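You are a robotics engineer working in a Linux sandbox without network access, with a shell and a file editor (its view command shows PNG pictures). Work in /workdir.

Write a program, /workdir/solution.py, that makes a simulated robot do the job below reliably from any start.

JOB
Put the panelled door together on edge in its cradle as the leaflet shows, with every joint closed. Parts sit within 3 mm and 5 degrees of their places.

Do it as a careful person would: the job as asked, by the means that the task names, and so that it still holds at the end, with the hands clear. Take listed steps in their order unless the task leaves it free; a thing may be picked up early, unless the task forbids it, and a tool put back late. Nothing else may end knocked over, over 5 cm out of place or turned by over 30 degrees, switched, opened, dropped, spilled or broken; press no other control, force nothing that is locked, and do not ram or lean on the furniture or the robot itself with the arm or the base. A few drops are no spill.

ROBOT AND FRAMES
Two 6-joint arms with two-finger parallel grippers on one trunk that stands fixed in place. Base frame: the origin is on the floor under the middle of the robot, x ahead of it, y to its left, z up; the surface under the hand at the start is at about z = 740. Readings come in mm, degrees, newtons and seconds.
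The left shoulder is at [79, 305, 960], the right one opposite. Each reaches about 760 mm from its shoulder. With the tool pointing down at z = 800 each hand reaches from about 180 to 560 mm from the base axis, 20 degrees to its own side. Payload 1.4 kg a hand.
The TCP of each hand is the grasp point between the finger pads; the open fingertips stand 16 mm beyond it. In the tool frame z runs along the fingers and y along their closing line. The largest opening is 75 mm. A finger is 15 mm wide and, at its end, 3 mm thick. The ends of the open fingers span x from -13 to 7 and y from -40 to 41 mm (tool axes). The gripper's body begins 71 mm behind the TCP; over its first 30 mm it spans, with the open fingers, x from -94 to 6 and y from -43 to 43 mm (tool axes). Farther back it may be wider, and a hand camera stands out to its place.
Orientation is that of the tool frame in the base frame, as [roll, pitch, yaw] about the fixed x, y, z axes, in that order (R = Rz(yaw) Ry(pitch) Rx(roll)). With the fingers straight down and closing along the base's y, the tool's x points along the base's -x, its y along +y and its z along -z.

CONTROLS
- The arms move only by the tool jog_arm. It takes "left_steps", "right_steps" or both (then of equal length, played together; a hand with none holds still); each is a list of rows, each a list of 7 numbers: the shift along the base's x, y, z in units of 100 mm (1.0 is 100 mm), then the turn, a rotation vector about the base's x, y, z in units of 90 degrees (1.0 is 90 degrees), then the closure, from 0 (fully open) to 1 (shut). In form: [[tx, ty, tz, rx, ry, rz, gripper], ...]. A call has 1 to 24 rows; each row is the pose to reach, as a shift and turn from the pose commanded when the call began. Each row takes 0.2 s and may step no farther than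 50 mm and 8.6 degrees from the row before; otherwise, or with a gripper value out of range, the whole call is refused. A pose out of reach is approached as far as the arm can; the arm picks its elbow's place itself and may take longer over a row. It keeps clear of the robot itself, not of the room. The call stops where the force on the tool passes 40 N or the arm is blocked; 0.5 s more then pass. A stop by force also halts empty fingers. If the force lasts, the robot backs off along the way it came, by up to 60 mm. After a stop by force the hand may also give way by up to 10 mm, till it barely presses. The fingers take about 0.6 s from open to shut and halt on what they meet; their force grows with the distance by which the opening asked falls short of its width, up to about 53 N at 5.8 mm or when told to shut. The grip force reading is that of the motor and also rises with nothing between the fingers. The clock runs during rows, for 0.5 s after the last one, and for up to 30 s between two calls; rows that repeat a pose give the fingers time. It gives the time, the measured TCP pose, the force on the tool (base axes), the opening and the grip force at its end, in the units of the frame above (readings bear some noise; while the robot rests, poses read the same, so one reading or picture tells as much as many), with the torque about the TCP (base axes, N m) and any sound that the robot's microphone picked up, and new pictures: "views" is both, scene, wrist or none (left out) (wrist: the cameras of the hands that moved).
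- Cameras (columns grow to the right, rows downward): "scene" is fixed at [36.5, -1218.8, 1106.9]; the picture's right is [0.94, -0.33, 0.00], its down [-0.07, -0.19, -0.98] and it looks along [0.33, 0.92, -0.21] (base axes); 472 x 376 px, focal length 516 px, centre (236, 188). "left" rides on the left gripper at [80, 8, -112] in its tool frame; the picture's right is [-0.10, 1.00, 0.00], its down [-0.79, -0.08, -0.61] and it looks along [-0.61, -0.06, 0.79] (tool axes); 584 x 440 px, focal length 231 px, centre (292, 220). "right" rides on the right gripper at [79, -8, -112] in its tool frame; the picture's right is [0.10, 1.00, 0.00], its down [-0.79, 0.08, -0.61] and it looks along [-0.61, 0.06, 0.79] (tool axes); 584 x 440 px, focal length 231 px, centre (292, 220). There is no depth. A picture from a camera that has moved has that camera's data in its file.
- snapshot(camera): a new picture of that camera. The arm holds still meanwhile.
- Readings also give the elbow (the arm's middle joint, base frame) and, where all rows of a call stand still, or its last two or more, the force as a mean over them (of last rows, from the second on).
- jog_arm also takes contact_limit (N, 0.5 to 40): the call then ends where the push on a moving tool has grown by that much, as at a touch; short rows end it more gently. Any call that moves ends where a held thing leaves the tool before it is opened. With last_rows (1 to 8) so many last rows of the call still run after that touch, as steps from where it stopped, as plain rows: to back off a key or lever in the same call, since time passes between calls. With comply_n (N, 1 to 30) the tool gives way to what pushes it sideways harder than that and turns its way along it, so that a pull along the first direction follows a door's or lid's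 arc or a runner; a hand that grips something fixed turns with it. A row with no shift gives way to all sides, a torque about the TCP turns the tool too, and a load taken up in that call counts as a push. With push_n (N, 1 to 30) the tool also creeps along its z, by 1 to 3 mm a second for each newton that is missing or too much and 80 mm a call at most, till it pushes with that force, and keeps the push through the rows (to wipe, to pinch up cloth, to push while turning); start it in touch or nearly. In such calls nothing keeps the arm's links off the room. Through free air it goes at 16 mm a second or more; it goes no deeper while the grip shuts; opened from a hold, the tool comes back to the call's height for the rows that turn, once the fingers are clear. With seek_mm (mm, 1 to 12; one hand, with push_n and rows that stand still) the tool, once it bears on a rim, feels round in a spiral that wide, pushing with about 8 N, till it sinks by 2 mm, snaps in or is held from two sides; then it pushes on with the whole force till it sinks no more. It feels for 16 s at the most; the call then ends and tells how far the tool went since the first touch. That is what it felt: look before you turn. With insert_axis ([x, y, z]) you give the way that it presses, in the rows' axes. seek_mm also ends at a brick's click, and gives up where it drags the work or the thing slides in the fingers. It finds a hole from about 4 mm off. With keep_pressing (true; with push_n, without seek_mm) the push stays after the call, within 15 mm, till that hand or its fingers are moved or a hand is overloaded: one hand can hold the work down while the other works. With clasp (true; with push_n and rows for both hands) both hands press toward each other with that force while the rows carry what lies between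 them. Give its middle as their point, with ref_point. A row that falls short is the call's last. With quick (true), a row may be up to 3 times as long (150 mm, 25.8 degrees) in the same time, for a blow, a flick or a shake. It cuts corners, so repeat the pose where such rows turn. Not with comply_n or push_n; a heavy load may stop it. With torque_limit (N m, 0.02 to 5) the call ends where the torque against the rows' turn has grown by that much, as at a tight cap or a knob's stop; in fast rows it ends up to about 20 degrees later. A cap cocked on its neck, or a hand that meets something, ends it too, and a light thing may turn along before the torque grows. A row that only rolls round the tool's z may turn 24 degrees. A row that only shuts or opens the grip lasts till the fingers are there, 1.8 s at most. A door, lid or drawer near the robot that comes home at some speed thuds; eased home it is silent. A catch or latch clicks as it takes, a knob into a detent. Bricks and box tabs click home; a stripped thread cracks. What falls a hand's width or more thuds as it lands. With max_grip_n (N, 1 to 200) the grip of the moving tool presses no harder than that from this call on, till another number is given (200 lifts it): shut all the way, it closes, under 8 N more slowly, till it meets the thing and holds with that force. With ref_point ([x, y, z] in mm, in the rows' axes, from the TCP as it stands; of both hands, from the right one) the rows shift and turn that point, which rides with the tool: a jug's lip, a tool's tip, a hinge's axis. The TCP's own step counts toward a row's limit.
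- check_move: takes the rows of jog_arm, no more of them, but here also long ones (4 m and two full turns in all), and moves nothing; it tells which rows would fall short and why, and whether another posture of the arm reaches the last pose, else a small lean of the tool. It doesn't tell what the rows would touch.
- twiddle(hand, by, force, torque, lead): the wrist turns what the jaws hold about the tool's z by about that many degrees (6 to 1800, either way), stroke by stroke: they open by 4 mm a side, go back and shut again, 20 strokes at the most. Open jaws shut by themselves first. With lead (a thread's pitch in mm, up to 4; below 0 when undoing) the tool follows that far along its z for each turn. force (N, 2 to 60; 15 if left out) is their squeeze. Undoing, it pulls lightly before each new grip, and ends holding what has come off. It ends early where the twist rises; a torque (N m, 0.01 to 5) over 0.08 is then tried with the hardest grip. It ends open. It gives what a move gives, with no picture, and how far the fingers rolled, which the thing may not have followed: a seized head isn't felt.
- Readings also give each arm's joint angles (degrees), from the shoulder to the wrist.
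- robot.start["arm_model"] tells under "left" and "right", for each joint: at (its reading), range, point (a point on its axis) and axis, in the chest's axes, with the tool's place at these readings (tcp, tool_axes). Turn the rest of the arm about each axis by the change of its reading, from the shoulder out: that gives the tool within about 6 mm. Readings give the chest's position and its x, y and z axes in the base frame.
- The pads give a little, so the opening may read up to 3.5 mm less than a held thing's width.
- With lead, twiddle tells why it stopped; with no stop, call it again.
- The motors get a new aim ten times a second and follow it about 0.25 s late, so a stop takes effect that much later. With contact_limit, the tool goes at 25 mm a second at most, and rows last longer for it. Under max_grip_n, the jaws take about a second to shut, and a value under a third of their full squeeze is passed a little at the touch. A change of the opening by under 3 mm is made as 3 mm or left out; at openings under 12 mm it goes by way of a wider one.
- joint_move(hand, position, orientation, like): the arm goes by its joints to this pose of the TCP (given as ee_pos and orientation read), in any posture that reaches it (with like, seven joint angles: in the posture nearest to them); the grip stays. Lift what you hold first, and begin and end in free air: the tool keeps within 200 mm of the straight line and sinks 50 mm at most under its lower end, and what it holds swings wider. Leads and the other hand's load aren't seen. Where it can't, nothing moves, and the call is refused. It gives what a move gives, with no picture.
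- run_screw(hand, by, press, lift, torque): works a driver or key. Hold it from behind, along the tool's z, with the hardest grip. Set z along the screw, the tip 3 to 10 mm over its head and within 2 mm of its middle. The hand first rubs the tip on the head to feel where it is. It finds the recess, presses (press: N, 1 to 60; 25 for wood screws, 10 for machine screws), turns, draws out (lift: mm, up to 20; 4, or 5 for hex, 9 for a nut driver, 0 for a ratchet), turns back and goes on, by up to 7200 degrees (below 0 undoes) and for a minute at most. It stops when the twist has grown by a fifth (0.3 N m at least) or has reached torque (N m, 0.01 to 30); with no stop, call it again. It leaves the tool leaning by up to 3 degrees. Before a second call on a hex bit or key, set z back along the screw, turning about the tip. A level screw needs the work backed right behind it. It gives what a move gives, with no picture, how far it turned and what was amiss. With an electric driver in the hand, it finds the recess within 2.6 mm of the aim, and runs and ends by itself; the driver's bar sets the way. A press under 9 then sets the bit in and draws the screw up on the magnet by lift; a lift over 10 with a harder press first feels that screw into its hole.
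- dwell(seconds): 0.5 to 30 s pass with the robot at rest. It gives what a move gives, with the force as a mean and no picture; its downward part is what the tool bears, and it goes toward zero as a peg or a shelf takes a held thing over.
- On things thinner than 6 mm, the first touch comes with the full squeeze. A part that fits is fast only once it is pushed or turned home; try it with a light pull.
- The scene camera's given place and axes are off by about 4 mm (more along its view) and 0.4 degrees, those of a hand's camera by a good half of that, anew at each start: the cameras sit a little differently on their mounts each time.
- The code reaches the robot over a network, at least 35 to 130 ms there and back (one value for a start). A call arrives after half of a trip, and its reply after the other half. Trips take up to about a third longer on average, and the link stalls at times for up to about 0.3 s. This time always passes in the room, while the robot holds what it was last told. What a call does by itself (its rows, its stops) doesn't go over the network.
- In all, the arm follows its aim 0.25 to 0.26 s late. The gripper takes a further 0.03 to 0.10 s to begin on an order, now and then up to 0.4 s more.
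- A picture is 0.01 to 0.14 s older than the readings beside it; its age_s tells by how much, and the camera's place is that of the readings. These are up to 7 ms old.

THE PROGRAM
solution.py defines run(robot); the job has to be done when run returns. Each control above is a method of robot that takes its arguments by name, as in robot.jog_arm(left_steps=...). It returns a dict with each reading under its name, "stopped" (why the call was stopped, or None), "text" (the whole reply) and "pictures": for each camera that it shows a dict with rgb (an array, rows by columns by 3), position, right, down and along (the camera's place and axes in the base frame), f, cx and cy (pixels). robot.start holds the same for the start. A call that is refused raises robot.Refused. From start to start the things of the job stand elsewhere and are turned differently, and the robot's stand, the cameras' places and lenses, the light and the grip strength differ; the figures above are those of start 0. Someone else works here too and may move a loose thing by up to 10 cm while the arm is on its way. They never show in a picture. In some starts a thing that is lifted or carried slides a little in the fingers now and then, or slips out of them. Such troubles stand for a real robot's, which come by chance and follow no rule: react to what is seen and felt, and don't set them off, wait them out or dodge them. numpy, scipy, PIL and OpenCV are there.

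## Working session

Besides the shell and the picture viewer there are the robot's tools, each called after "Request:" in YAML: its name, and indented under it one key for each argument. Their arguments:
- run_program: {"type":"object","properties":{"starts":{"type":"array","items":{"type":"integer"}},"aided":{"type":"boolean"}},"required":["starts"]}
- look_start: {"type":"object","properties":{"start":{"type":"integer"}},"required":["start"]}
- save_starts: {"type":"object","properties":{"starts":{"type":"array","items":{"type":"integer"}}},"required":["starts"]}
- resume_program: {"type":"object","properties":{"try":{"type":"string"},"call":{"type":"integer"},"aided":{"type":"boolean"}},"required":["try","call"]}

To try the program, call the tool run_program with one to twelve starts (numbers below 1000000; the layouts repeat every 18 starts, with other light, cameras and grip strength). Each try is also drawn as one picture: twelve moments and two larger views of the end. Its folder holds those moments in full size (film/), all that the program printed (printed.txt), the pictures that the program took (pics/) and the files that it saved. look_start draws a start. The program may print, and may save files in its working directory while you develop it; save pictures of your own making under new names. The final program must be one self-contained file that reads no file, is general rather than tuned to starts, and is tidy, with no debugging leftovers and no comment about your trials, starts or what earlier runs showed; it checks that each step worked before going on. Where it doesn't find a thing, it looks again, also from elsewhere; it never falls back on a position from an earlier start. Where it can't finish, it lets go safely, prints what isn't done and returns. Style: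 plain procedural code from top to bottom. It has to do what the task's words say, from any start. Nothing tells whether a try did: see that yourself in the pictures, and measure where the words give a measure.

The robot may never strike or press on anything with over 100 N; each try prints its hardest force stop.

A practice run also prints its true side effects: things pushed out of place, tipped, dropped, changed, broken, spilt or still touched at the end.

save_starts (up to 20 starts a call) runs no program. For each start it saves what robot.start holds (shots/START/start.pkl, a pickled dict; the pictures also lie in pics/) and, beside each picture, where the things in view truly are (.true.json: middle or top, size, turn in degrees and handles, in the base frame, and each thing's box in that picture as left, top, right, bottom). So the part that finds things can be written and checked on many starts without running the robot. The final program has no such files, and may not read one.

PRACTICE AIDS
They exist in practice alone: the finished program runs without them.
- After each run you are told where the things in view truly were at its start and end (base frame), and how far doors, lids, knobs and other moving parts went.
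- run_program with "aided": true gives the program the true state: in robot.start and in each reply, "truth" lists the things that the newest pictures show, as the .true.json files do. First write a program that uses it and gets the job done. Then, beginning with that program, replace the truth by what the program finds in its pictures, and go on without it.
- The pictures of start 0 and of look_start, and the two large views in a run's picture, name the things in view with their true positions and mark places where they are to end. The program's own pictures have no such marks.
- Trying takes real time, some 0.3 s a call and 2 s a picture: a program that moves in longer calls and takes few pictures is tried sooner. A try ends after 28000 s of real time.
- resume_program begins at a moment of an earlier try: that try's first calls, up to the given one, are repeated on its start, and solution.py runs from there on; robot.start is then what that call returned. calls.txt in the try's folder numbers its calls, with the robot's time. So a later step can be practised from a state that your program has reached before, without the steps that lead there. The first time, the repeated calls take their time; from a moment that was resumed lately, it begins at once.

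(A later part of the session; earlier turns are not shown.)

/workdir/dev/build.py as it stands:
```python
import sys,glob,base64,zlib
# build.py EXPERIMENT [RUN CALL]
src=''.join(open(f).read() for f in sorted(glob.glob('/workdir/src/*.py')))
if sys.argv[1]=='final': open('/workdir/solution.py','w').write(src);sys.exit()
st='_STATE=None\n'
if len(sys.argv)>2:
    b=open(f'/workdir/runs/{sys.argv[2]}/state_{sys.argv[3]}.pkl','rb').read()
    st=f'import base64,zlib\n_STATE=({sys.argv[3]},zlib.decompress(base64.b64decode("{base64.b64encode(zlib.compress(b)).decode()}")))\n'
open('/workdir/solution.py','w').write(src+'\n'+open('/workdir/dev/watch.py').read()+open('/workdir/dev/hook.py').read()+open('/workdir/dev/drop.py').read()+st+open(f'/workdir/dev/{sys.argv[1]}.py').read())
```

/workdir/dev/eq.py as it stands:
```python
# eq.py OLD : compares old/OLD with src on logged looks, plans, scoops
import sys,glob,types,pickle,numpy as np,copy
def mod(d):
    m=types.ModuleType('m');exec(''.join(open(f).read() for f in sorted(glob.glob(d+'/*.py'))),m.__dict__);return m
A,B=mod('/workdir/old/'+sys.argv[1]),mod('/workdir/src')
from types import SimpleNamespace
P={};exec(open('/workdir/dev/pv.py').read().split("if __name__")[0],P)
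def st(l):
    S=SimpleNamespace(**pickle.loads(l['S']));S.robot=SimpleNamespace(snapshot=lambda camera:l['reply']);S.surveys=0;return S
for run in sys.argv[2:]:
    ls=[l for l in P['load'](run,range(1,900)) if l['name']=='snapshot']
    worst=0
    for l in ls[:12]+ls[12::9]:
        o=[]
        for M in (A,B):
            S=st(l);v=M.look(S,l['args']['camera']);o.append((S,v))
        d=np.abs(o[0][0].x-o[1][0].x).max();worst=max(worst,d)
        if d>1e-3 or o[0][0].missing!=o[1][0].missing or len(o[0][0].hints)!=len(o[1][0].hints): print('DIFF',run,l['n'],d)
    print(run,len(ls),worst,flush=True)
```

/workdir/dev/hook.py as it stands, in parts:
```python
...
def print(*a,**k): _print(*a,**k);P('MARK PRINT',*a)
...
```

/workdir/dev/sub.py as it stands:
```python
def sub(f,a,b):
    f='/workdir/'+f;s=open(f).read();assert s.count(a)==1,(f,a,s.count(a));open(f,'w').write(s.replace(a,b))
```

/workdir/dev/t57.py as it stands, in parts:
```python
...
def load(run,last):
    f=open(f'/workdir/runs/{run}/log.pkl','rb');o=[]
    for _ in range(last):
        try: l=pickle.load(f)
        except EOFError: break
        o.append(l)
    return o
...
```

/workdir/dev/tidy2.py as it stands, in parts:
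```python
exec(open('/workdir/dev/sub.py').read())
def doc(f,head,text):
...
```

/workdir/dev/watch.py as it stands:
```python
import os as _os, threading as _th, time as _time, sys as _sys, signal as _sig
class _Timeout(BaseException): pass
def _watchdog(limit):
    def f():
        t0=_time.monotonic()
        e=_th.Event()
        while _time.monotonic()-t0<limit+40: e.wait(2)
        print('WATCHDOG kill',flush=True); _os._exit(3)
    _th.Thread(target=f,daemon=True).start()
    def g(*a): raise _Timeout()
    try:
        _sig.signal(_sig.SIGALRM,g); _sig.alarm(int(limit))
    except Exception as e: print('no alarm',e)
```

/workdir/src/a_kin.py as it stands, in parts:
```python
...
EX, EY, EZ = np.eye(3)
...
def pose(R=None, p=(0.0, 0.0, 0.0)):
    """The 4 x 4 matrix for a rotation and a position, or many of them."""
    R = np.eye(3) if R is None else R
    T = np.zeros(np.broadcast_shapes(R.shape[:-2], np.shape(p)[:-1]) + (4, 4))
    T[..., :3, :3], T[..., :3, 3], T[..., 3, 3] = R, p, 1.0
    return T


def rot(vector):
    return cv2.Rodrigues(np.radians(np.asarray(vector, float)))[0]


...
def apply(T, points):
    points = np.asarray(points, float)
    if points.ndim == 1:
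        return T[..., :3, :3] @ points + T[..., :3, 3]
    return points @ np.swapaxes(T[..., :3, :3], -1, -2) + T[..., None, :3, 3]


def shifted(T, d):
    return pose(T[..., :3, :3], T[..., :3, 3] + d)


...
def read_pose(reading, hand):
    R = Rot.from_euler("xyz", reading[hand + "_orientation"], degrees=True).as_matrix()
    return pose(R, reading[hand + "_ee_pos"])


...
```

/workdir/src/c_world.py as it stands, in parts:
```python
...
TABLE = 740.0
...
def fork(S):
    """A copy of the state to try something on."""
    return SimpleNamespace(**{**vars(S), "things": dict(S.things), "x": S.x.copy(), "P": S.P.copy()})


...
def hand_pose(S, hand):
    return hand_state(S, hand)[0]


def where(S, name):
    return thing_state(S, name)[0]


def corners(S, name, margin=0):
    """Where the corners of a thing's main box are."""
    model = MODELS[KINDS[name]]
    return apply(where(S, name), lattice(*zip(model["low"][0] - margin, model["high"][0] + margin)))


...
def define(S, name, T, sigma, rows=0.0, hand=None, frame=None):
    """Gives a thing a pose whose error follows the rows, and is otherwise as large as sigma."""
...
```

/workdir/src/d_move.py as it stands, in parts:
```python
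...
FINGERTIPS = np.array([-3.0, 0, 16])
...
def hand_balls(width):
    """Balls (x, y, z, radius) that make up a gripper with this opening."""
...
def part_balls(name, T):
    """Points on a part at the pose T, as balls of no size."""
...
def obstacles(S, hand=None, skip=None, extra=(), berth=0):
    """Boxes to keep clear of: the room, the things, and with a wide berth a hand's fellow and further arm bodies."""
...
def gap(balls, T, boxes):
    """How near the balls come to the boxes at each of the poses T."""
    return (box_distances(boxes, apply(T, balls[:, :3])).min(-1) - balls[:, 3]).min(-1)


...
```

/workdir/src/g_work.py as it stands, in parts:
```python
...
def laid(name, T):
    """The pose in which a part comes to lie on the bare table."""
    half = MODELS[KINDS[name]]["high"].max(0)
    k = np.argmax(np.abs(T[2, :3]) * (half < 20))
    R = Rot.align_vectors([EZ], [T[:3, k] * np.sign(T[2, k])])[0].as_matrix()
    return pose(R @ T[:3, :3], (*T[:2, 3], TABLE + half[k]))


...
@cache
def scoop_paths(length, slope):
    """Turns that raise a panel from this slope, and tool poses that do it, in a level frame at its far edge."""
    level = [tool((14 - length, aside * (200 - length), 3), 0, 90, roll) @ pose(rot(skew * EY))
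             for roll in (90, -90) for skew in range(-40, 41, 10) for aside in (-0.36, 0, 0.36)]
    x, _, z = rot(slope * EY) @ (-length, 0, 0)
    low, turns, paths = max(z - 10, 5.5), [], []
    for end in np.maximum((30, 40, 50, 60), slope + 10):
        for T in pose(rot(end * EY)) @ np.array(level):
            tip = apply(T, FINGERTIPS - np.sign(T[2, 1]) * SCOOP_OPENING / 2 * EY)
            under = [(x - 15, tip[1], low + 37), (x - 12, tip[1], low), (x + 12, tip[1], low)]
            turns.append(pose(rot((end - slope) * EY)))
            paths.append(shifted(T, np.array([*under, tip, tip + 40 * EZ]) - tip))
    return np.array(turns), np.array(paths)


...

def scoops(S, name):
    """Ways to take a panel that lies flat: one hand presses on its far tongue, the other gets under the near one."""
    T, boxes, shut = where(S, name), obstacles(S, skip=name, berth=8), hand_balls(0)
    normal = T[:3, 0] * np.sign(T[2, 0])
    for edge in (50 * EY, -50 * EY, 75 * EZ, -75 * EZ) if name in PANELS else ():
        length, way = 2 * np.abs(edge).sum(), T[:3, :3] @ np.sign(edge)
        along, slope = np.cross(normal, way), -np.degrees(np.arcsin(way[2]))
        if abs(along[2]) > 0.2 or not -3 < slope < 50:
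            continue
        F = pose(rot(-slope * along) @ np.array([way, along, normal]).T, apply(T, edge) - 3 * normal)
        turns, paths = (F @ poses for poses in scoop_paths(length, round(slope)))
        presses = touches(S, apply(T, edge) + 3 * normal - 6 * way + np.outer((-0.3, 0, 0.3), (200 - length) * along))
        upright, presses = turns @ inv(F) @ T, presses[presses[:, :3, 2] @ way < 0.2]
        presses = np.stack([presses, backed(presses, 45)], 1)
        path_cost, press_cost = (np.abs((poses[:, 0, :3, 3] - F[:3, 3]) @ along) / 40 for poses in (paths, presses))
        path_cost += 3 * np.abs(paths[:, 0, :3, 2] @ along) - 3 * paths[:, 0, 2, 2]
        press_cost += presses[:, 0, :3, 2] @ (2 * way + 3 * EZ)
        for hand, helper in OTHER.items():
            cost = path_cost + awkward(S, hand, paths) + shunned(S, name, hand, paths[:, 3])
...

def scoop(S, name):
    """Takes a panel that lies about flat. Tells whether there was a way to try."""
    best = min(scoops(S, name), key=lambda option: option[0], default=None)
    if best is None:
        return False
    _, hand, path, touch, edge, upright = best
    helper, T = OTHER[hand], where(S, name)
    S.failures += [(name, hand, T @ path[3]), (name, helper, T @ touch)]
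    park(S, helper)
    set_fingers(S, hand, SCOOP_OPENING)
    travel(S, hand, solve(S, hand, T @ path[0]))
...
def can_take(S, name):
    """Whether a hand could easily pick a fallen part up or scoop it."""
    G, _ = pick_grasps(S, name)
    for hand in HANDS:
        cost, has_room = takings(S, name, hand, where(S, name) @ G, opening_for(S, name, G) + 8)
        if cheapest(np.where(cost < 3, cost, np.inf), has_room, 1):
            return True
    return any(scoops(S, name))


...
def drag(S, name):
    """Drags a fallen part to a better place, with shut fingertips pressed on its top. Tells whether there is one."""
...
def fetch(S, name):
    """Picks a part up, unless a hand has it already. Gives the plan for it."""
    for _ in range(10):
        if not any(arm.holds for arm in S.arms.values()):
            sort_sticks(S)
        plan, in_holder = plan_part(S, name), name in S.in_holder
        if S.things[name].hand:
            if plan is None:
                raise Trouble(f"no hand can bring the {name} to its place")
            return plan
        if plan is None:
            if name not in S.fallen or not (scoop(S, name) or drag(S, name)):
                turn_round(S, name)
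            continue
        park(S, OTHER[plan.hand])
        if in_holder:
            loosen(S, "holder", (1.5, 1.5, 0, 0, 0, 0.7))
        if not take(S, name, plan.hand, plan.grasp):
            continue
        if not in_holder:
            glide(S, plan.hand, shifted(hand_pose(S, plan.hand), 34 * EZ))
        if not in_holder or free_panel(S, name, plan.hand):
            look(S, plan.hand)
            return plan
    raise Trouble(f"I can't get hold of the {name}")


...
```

View /workdir/dev/s.png

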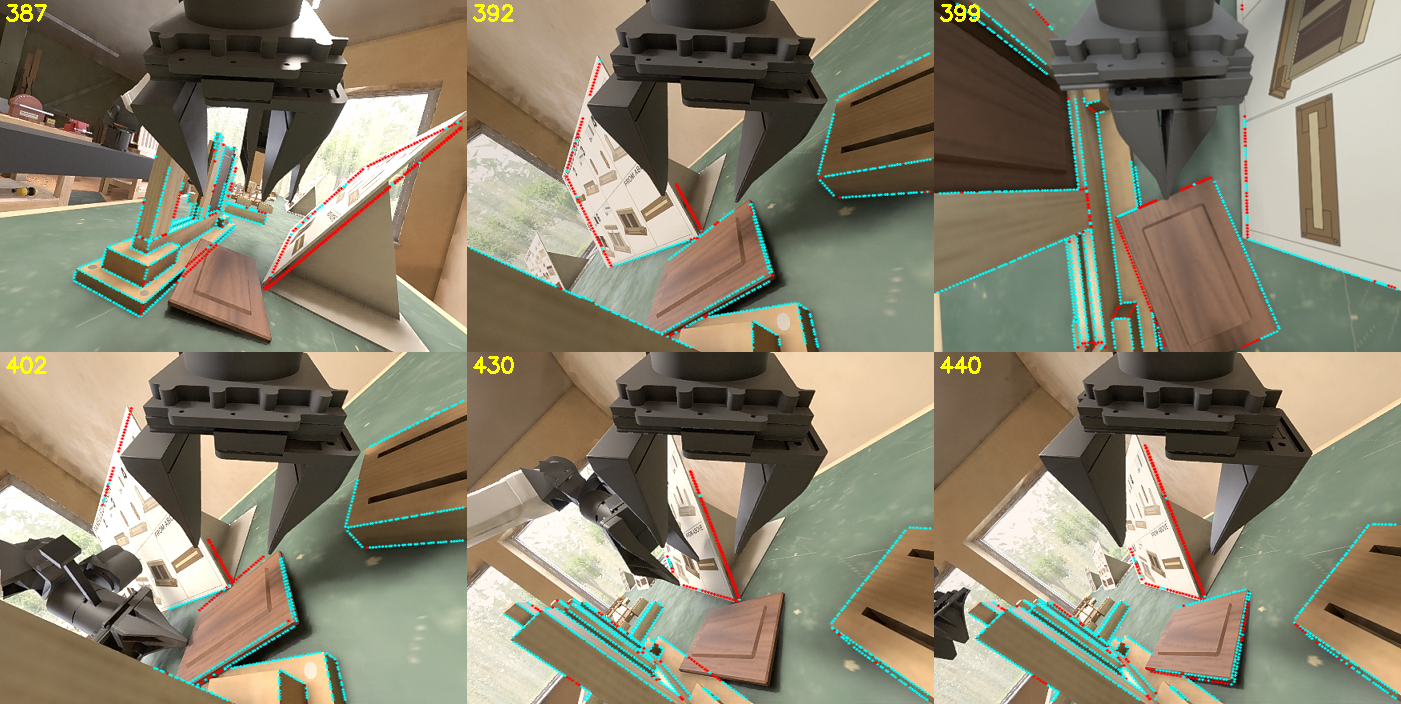

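```bash
cd /workdir && sed -n '/^def shunned/,/^$/p;/^def awkward/,/^$/p;/^def cheapest/,/^$/p' src/*.py; ls dev | tr '\n' ' ' | cut -c1-900; cat > dev/t85.py <<'EOF'
import sys,time
sys.argv=[sys.argv[0],'src_051']+sys.argv[1:]
exec(open('/workdir/dev/eq.py').read().split('for run in')[0])
M=B;globals().update({k:v for k,v in vars(M).items() if not k.startswith('_') and k not in('P',)})
S=SimpleNamespace(**pickle.load(open('/workdir/runs/053_start202/state_442.pkl','rb')));name='second panel'
T=where(S,name);print(T.round(2));print('holder',where(S,'holder')[:3,3].round(),'leaflet',where(S,'leaflet')[:2].round(1),S.front)
for label,f in (('as is',list(S.failures)),('forgot',[])):
    S.failures=f;t=time.time();print(label,len(list(scoops(S,name))),time.time()-t)
boxes=obstacles(S,skip=name)
for length in (20,45,80,120,170,230):
    o=[]
    for angle in range(0,360,20):
        way = length * rot(angle * EZ) @ EX
        path, trial = np.linspace(0, way, 9), fork(S)
        room = gap(part_balls(name, T), pose(None, path + 4 * EZ), boxes)
        if room.min() < min(room[0] - 1, 2): continue
        define(trial, name, laid(name, shifted(T, way)), 0.1)
        o.append((angle,round(float(gap(part_balls(name, where(trial, name)), pose(None, 8 * EZ), boxes))),can_take(trial,name)))
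    print(length,o)
EOF
timeout 300 python3 dev/t85.py
```

```text
def awkward(S, hand, T):
    """A cost for each run of tool poses that grows near the stand and the joints' limits, infinite beyond these."""
    Q = solve(S, hand, T)
    room = leeway(Q).min(-1)
    apart = gap(hand_balls(0)[:15], fk(hand, Q), as_boxes([(blocks([STAND]), pose())])).min(-1)
    return np.where(room > 2, np.maximum(18 - room, 0) ** 2 / 50 + np.maximum(20 - apart, 0) / 2, np.inf)

def shunned(S, name, hand, T):
    """A cost for each tool pose that is like one where this hand has failed with this part."""
    cost = 0
    for part, failer, failed in S.failures:
        if (part, failer) == (name, hand):
            turn, shift = np.linalg.norm([turn_of(T @ inv(failed)), (T - failed)[..., :3, 3]], axis=-1)
            cost += 3 * np.exp(-turn / 18 - shift / 80)
    return cost

def cheapest(cost, test, count):
    """Indices of the lowest costs that pass the test."""
    order = (np.unravel_index(k, cost.shape) for k in np.argsort(cost, None)[:min(500, np.isfinite(cost).sum())])
    return list(islice((index for index in order if test(*index)), count))

a0.txt a1.txt along0.pkl along1.pkl base.py build.py c.py cal1.py cal2.py cal3.py cal4.py cam cand0.npy cand1.npy cand_0.pkl cand_1.pkl drop.py ent.sh eq.py eq2.py ex10.py ex11.py ex12.py ex13.py ex14.py ex15.py ex16.py ex17.py ex18.py ex19.py ex2.py ex20.py ex21.py ex22.py ex23.py ex3.py ex4.py ex5.py ex6.py ex7.py ex8.py ex9.py grip_cases.pkl hook.py kin0.py kp.py last.py lay.py mk_survey.py mock.py mock0.py mock2.py models0.py o.sh o0.txt o1.txt ortho.py ov.py ov0.png ov1.png ov2.png ov3.png ov4.png ov5.png pv.py reach.py rp.py s.png s1.png scoop0.py sheet.py stand.py stats.py sub.py sv sv.py t1.py t10.py t11.py t12.py t13.py t14.py t15.py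 t16.py t17.py t18.py t19.py t2.py t20.py t21.py t22.py t23.py t24.py t25.py t26.py t27.py t28.py t29.py t3.py t30.py t31.py t32.py t33.py t34.py t35.py t36.py t37.py t38.py t39.py t4.py t40.py t41.py t42.py t43.py t44.py t45.py t46.py t47.py t48.py 
[[  0.1    0.96  -0.27 501.27]
 [  0.     0.27   0.96 107.08]
 [  0.99  -0.1    0.02 749.76]
 [  0.     0.     0.     1.  ]]
holder [ 540. -106.  740.] leaflet [[  0.9   0.1   0.5 581. ]
 [ -0.1   1.   -0.1 339. ]] 216.28011115275206
as is 0 0.7523877620697021
forgot 0 0.6897778511047363
20 [(80, -2, False), (100, -2, True), (260, -2, False), (280, -2, False), (300, -2, False)]
45 [(100, -2, False), (280, -1, False), (300, 2, False)]
80 []
120 []
170 []
230 []
```

```bash
cd /workdir && ls -t dev/t*.py | head -12 | tr '\n' ' '; grep -l "drag_ways" dev/t*.py | tr '\n' ' '; sed -n '/^def obstacles/,/^def /p' src/*.py | head -32; grep -n "^SCOOP_OPENING" src/*.py; cat >> dev/t85.py <<'EOF'
EOF
sed -i '/^boxes=/,$d' dev/t85.py; cat >> dev/t85.py <<'EOF'
ob0=M.obstacles
for n in (387,430,442):
  S=SimpleNamespace(**pickle.load(open(f'/workdir/runs/053_start202/state_{n}.pkl','rb')))
  for b in (8,5,2,0):
    M.obstacles=lambda S,hand=None,**k: ob0(S,hand,**{**k,'berth':b})
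    o=list(scoops(S,name));print(n,b,len(o),[(round(x[0],1),x[1]) for x in sorted(o,key=lambda x:x[0])[:3]])
EOF
timeout 300 python3 dev/t85.py | tail -12
```

```text
dev/t85.py dev/t84.py dev/t83.py dev/t82.py dev/t81.py dev/t80.py dev/tidy2.py dev/tidy1.py dev/t79.py dev/t78.py dev/t78_mk.py dev/t77.py dev/t67.py def obstacles(S, hand=None, skip=None, extra=(), berth=0):
    """Boxes to keep clear of: the room, the things, and with a wide berth a hand's fellow and further arm bodies."""
    names = [name for name in S.things if name != skip and S.things[name].hand in (None, OTHER.get(hand))]
    room, *things = bulk(S, names)
    arms = list(extra) + (arm_bodies(S, OTHER[hand]) if hand else [])
    unknown = 160 if "holder" not in S.things else 55 if S.missing & S.fallen else 0
    beyond = blocks([(100, 1100, S.left_end, 1200, 600, TABLE + 115), (220, 1100, -1100, 1100, 600, TABLE + unknown)])
    return as_boxes([room, (beyond, pose()), *grown(things, berth), *grown(arms, 28)])


def box_distances(boxes, points):
src/g_work.py:119:SCOOP_OPENING = 55
387 8 1 [(np.float64(0.3), 'right')]
387 5 4 [(np.float64(-0.3), 'right'), (np.float64(-0.1), 'right'), (np.float64(0.3), 'right')]
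387 2 7 [(np.float64(-0.3), 'right'), (np.float64(-0.1), 'right'), (np.float64(0.1), 'right')]
387 0 9 [(np.float64(-0.6), 'right'), (np.float64(-0.3), 'right'), (np.float64(-0.1), 'right')]
430 8 0 []
430 5 3 [(np.float64(1.5), 'right'), (np.float64(2.2), 'right'), (np.float64(3.1), 'right')]
430 2 7 [(np.float64(1.1), 'right'), (np.float64(1.5), 'right'), (np.float64(2.2), 'right')]
430 0 9 [(np.float64(0.6), 'right'), (np.float64(1.1), 'right'), (np.float64(1.1), 'right')]
442 8 0 []
442 5 2 [(np.float64(1.6), 'right'), (np.float64(3.1), 'right')]
442 2 6 [(np.float64(1.6), 'right'), (np.float64(1.9), 'right'), (np.float64(2.2), 'right')]
442 0 7 [(np.float64(1.1), 'right'), (np.float64(1.6), 'right'), (np.float64(1.9), 'right')]
```

```bash
cd /workdir && cat > /tmp/x.py <<'EOF'
import sys
sys.argv=['x','src_051']
exec(open('/workdir/dev/eq.py').read().split('for run in')[0])
M=B
for l in P['load']('053_start202',range(399,415)):
    r=l['reply'];S=SimpleNamespace(**pickle.loads(l['S']))
    if l['name']=='snapshot':
        S=SimpleNamespace(**pickle.loads(l['after']));print(l['n'],'panel corners z',np.sort(M.corners(S,'second panel')[:,2]-740).round(0), M.where(S,'second panel')[:3,3].round(0));continue
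    h='right' if 'right_steps' in l['args'] else 'left'
    T=M.read_pose(r,h)
    try: Th=M.hand_pose(S,h)
    except Exception as e: Th=T
    tips=[M.apply(Th,M.FINGERTIPS+s*S.arms[h].width/2*M.EY).round(0) for s in (1,-1)]
    print(l['n'],h,len(l['args'].get(h+'_steps',[])),'tips before',tips,'F',np.round(r[h+'_force']),'w',r[h+'_width'],r['stopped'])
EOF
python3 /tmp/x.py; grep -c "MARK scooped.*True" runs/05*/out.txt runs/04[4-9]*/out.txt | grep -v ":0"; grep -h "MARK scooped.*True" runs/05*/out.txt runs/04[4-9]*/out.txt | cut -c1-90
```

```text
399 panel corners z [ 1.  4.  6. 10. 13. 17. 19. 23.] [501. 109. 752.]
400 left 5 tips before [array([487., 186., 782.]), array([487., 186., 782.])] F [1. 0. 3.] w 0.0 None
401 left 5 tips before [array([484., 173., 765.]), array([484., 173., 765.])] F [ 1.  1. 11.] w 0.0 None
402 panel corners z [ 4.  6. 10. 12. 16. 19. 22. 25.] [501. 107. 754.]
403 right 7 tips before [array([515.,  58., 832.]), array([521.,  23., 790.])] F [ 2. -1.  2.] w 54.6 None
404 right 3 tips before [array([515.,  56., 799.]), array([519.,  21., 757.])] F [ 2. -0.  2.] w 54.6 None
405 right 3 tips before [array([515.,  56., 798.]), array([520.,  21., 757.])] F [-0. -1.  1.] w 54.6 None
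406 right 9 tips before [array([515.,  57., 798.]), array([519.,  21., 757.])] F [-6. -6.  3.] w 54.6 None
407 right 17 tips before [array([516.,  71., 800.]), array([519.,  35., 759.])] F [-1. -1. -3.] w 54.6 None
408 right 5 tips before [array([498., 116., 844.]), array([502.,  81., 803.])] F [-1.  1. -2.] w 54.6 None
409 right 4 tips before [array([498., 116., 847.]), array([503.,  81., 806.])] F [ 7.  5. -1.] w 54.6 None
410 right 3 tips before [array([503., 112., 851.]), array([508.,  77., 810.])] F [ 9.  4. -1.] w 0.0 None
411 right 3 tips before [array([506.,  94., 831.]), array([506.,  94., 831.])] F [ 6.  3. -2.] w 54.9 None
412 right 8 tips before [array([504., 111., 852.]), array([509.,  76., 810.])] F [ 5.  3. -1.] w 54.9 None
413 left 2 tips before [array([481., 171., 756.]), array([481., 171., 756.])] F [2. 1. 1.] w 0.0 None
414 left 9 tips before [array([481., 170., 756.]), array([481., 170., 756.])] F [-0. -0. -3.] w 0.0 None
runs/050_start167/out.txt:1
runs/052_start182/out.txt:1
runs/053_start202/out.txt:1
[342] MARK scooped first panel True left [ 339. -196.  825.]
[429] MARK scooped first panel True left [335.  90. 806.]
[417] MARK scooped second panel True None [501. 130. 540.]
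```

```bash
cd /workdir && cat > /tmp/e.py <<'EOF'
exec(open('dev/sub.py').read())
sub('src/g_work.py','''def scoop_paths(length, slope):
    """Turns that raise a panel from this slope, and tool poses that do it, in a level frame at its far edge."""
''','''def scoop_paths(length, slope, height):
    """Turns that raise a panel from this slope, and tool poses that do it.

    They are given in a level frame at the panel's far edge, which is at this height over the table."""
''')
sub('src/g_work.py','max(z - 10, 5.5), [], []','max(z - 10, 8 - height), [], []')
sub('src/g_work.py','''def scoops(S, name):''','''def scoops(S, name, berth):''')
sub('src/g_work.py','obstacles(S, skip=name, berth=8), hand_balls(0)','obstacles(S, skip=name, berth=berth), hand_balls(0)')
sub('src/g_work.py','scoop_paths(length, round(slope))','scoop_paths(length, round(slope), round(F[2, 3] - TABLE))')
sub('src/g_work.py','''def scoop(S, name):
    """Takes a panel that lies about flat. Tells whether there was a way to try."""
    best = min(scoops(S, name), key''','''def scoop(S, name, berth):
    """Takes a panel that lies about flat, giving other things this berth. Tells whether there was a way to try."""
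    best = min(scoops(S, name, berth), key''')
sub('src/g_work.py','any(scoops(S, name))','any(scoops(S, name, 8))')
sub('src/g_work.py','not (scoop(S, name) or drag(S, name)):','not (scoop(S, name, 8) or drag(S, name) or scoop(S, name, 2)):')
EOF
python3 /tmp/e.py; awk 'length>120' src/*.py; grep -n "scoop" dev/hook.py dev/drop.py | cut -c1-200; sed -i '/^for label/,$d' dev/t85.py; cat >> dev/t85.py <<'EOF'
for n in (387,430,442):
  S=SimpleNamespace(**pickle.load(open(f'/workdir/runs/053_start202/state_{n}.pkl','rb')))
  for b in (8,2):
    o=sorted(scoops(S,name,b),key=lambda x:x[0]);T=where(S,name)
    print(n,b,len(o),[(round(float(x[0]),1),x[1],apply(T@x[2][2],FINGERTIPS-np.sign((T@x[2][2])[2,1])*27.5*EY).round(0),(T@x[4])[:3,3].round(0)) for x in o[:2]])
EOF
timeout 300 python3 dev/t85.py | tail -6; cat dev/ex21.py
```

```text
dev/drop.py:37:_wrap('scoop',lambda S,r,n:P('MARK scooped',n,r,S.things[n].hand,where(S,n)[:3,3].round(0)))
387 8 0 []
387 2 5 [(-0.3, 'right', array([528.,  51., 747.]), array([480., 181., 748.])), (-0.1, 'right', array([508.,  46., 749.]), array([480., 181., 748.]))]
430 8 0 []
430 2 5 [(1.5, 'right', array([509.,  44., 749.]), array([481., 179., 749.])), (2.2, 'right', array([528.,  49., 747.]), array([481., 179., 749.]))]
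442 8 0 []
442 2 2 [(2.2, 'right', array([513.,  45., 748.]), array([481., 179., 749.])), (3.1, 'right', array([511.,  44., 748.]), array([481., 179., 749.]))]
class _Enough(BaseException): pass
_cd1=check_door
def check_door(S):
    _cd1(S)
    raise _Enough()
```

```bash
cd /workdir && sed -i "s/_wrap('scoop',lambda S,r,n:P('MARK scooped',n,r,/_wrap('scoop',lambda S,r,n,b:P('MARK scooped',n,b,r,/" dev/drop.py && python3 dev/build.py ex11 && (timeout 250 python3 dev/mock2.py 4 2>&1 | tail -1); python3 dev/build.py ex21 053_start202 387; sed -n '628,630p' runs/053_start202/calls.txt
```

```text
The door is together.
628 790.9 s jog_arm
629 791.0 s snapshot
630 798.5 s check_move
```

Request:
resume_program:
  try: "053_start202"
  call: 629

```text
start 202: the program ran to its end; ended at 799 s after 5 calls; force stops 0; side effects: none; picture: runs/054_start202/film.png
truly, at the start (base frame, mm): ash stile middle [388.0, 395.0, 758.0], turned -7.0 degrees; ash stile middle [391.0, 483.0, 758.0], turned 8.0 degrees; ash rail middle [302.0, -63.0, 750.0], turned -94.0 degrees; ash rail middle [348.0, -222.0, 750.0], turned -75.0 degrees; ash muntin middle [360.0, -124.0, 750.0], turned -93.0 degrees; walnut panel middle [516.0, -107.0, 823.0], turned -118.0 degrees; walnut panel middle [562.0, -131.0, 823.0], turned -118.0 degrees; panel holder middle [539.0, -119.0, 752.0], turned -118.0 degrees; leaflet middle [682.0, 313.0, 873.0], turned -99.0 degrees
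truly, at the end (base frame, mm): ash stile middle [420.0, 170.0, 770.0], turned -90.0 degrees; ash stile middle [391.0, 483.0, 758.0], turned 8.0 degrees; ash rail middle [420.0, 48.0, 857.0], turned 90.0 degrees; ash rail middle [420.0, 292.0, 857.0], turned -90.0 degrees; ash muntin middle [420.0, 170.0, 857.0], turned 90.0 degrees; walnut panel middle [420.0, 231.0, 856.0], turned -90.0 degrees; walnut panel middle [506.0, 96.0, 750.0], turned -166.0 degrees; panel holder middle [539.0, -119.0, 752.0], turned -119.0 degrees; leaflet middle [682.0, 313.0, 873.0], turned -99.0 degrees
EXC _Enough()
```

```bash
cd /workdir && cat > dev/ex21.py <<'EOF'
class _Enough(BaseException): pass
_cd1=check_door
def check_door(S):
    _cd1(S)
    if 'second panel' in S.done: raise _Enough()
_pi1=put_in
def put_in(S,name,plan):
    raise _Enough()
EOF
python3 dev/build.py ex21 053_start202 387
```

```text
(no output)
```

Request:
resume_program:
  try: "053_start202"
  call: 629

```text
start 202: the program ran to its end; ended at 920 s after 97 calls; force stops 0; side effects: door panel b is still touched; picture: runs/055_start202/film.png
truly, at the start (base frame, mm): ash stile middle [388.0, 395.0, 758.0], turned -7.0 degrees; ash stile middle [391.0, 483.0, 758.0], turned 8.0 degrees; ash rail middle [302.0, -63.0, 750.0], turned -94.0 degrees; ash rail middle [348.0, -222.0, 750.0], turned -75.0 degrees; ash muntin middle [360.0, -124.0, 750.0], turned -93.0 degrees; walnut panel middle [516.0, -107.0, 823.0], turned -118.0 degrees; walnut panel middle [562.0, -131.0, 823.0], turned -118.0 degrees; panel holder middle [539.0, -119.0, 752.0], turned -118.0 degrees; leaflet middle [682.0, 313.0, 873.0], turned -99.0 degrees
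truly, at the end (base frame, mm): ash stile middle [420.0, 170.0, 770.0], turned -90.0 degrees; ash stile middle [391.0, 483.0, 758.0], turned 8.0 degrees; ash rail middle [420.0, 48.0, 857.0], turned 90.0 degrees; ash rail middle [420.0, 292.0, 857.0], turned -90.0 degrees; ash muntin middle [420.0, 170.0, 857.0], turned 90.0 degrees; walnut panel middle [420.0, 231.0, 856.0], turned -90.0 degrees; walnut panel middle [422.0, 67.0, 1146.0], turned -170.0 degrees; leaflet middle [682.0, 313.0, 873.0], turned -99.0 degrees
EXC _Enough()
```

```bash
cd /workdir; grep -v "NONE" runs/055_start202/out.txt | cut -c1-140 | head -60
```

```text
[390] look left cradle:103/0.66 topile:63/0.84 botile:163/0.55 holder:56/0.58 firnel:47/0.31 secnel:44/0.51 firail:98/0.56 secail:155/0.62 m
[390] MARK checked 5 -0.5/-0.6 t=799.5 cpu=1 real=5 checks=2
[393] MARK sorted t=810.8 cpu=1 real=8 checks=5
[393] MARK scooped second panel 8 False None [501. 109. 749.]
[393] MARK dragged second panel False [501. 109. 749.]
[397] look right cradle:30/0.97 topile:37/0.69 holder:103/0.78 secnel:120/0.70 
[401] look left cradle:89/0.56 botile:127/0.50 secnel:78/0.35 firail:35/0.75 secail:101/0.62 muntin:171/0.41 
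[405] look left cradle:91/0.58 botile:149/0.54 secnel:82/0.36 firail:14/0.68 secail:109/0.62 muntin:162/0.44 
[407] bear left [ -0.  -0. -10.] F=1 2 11 w=0.0
[408] look right cradle:12/1.00 topile:20/0.58 holder:101/0.85 secnel:118/0.61 
[418] hold second panel right True F=-0 0 -1 w=10.6
[419] bear left [0. 0. 2.] F=-3 2 4 w=0.0
[423] look left cradle:101/0.50 botile:113/0.49 secnel:23/0.54 firail:52/0.72 secail:20/0.67 muntin:137/0.52 
[424] MARK scooped second panel 2 True right [500. 125. 842.]
[424] plan second panel rl c7.6 p-30,52 dir-88/50 h48
[424] MARK fetched second panel t=870.5 cpu=7 real=40 checks=27
[428] look left cradle:88/0.59 botile:55/0.62 secnel:167/0.53 secail:28/0.42 
[433] look left holder:27/0.69 firnel:48/0.46 firail:50/0.65 muntin:26/0.61 LOST second panel
[437] look left holder:26/0.75 firnel:39/0.51 secnel:50/0.52 firail:21/0.59 muntin:4/0.93 
[440] hold second panel left True F=-0 1 1 w=10.4
[443] look right cradle:7/0.86 topile:6/0.79 botile:23/0.66 firnel:17/0.61 secnel:7/0.56 firail:51/0.50 secail:43/0.55 muntin:112/0.66 
[444] MARK handed t=920.1 cpu=10 real=69 checks=40
[444] Traceback (most recent call last):
  File "solution.py", line 2590, in run
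    try: _run0(_Spy(robot))
         ~~~~~^^^^^^^^^^^^^
  File "solution.py", line 2516, in run
    put_in(S, name, plan)
    ~~~~~~^^^^^^^^^^^^^^^
  File "solution.py", line 2707, in put_in
    raise _Enough()
<run_path>._Enough

[444] MARK PRINT EXC _Enough()
[444] MARK end t=920.1 cpu=10 real=69 checks=40
```

```bash
cd /workdir && cp -r src old/src_056 && python3 dev/build.py final && wc solution.py && cat > /tmp/chk.py <<'EOF'
import symtable,builtins,ast,re
src=open('/workdir/solution.py').read()
ns={};exec(compile(src,'solution.py','exec'),ns)
def walk(t):
    yield t
    for c in t.get_children(): yield from walk(c)
used=set()
for t in walk(symtable.symtable(src,'s','exec')):
    for s in t.get_symbols():
        if s.is_global() and s.is_referenced():
            used.add(s.get_name())
            if s.get_name() not in ns and not hasattr(builtins,s.get_name()): print('UNDEFINED',s.get_name(),t.get_name())
print('unused',[n for n in ns if n not in used and not n.startswith('__')])
tree=ast.parse(src);defs={}
for n in tree.body:
    if isinstance(n,ast.FunctionDef):
        if n.name in defs: print('twice',n.name)
        defs[n.name]=n
        if not ast.get_docstring(n): print('no doc',n.name)
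for c in ast.walk(tree):
    if isinstance(c,ast.Call) and isinstance(c.func,ast.Name) and c.func.id in defs and not any(isinstance(a,ast.Starred) for a in c.args) and not any(k.arg is None for k in c.keywords):
        a=defs[c.func.id].args;lo=len(a.args)-len(a.defaults);n=len(c.args)+len([k for k in c.keywords if k.arg in [x.arg for x in a.args]])
        if n<lo or (n>len(a.args) and not a.vararg): print('ARGS',c.func.id,c.lineno)
print([l for l in src.split('\n') if re.search(r'open\(|pickle|print\(|truth|while ',l)])
EOF
python3 /tmp/chk.py; head -30 solution.py; grep -n "#" solution.py | grep -v -- "-----" | cut -c1-140
```

```text
  2534  17597 124748 solution.py
UNDEFINED x top
UNDEFINED s top
UNDEFINED half top
UNDEFINED y0 top
UNDEFINED y1 top
UNDEFINED rim top
UNDEFINED name top
UNDEFINED panel top
UNDEFINED k top
UNDEFINED axis top
unused ['run']
no doc rot
no doc turn_of
no doc inv
no doc apply
no doc shifted
no doc fk
no doc read_pose
no doc camera_pose
no doc rays_through
no doc take_readings
no doc hand_pose
no doc where
no doc grown
no doc set_fingers
['        while path[-1] != 1:', '    """Leads a hand through poses while it pushes with a force at a point, or with as much of it as is in reach."""', '    """The pose in which a part best explains the views while it rests on something, and the quality of that fit."""', '    """Whether a hand can scoop along a path while the other one is at the pose touch."""', '    """Leads a held part through poses while it pushes with a force at one of its points."""', '    """Leads a held part straight to a pose, while it pushes with a force."""', '    while len(setbacks) < 12 and len(checked) < len(SEATS):', '                while plan.then:', '            print(f"Trying again: {trouble}.")', '    print("Not seen in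 place: " + ", ".join(left) + "." if left else "The door is together.")']
"""Puts the panelled door together in its cradle.

The hand cameras are fitted to box models of the parts. A Kalman filter turns these fits into the poses of the parts
and the errors of both arms. Grasps and paths are planned on that estimate, and the joints are mated by touch.
Lengths are in mm, angles in degrees, forces in N. A part's x is its thickness, its y runs along the door, its z up.
"""
import re
from contextlib import suppress
from functools import cache
from itertools import islice, product
from types import SimpleNamespace

import cv2
import numpy as np
from scipy.sparse.csgraph import dijkstra
from scipy.spatial.transform import Rotation as Rot

HANDS = ("left", "right")
OTHER = {"left": "right", "right": "left"}
SIDE = {"left": 1.0, "right": -1.0}
Q_LOW = np.array([-148.0, -88.0, 30.0, -88.0, 2.0, -118.0])
Q_HIGH = np.array([173.0, 118.0, 175.0, 88.0, 178.0, 118.0])
EX, EY, EZ = np.eye(3)


# ---------------------------------------------------------------- poses and arm kinematics

def pose(R=None, p=(0.0, 0.0, 0.0)):
    """The 4 x 4 matrix for a rotation and a position, or many of them."""
    R = np.eye(3) if R is None else R
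389:# Each arm's errors: joint offsets, backlash, scatter from move to move, bending per N m, its foot, its camera.
924:SHAPES = {  # stuff, height, width, length, yaws, least score, least quality, the things that have this footprint
```

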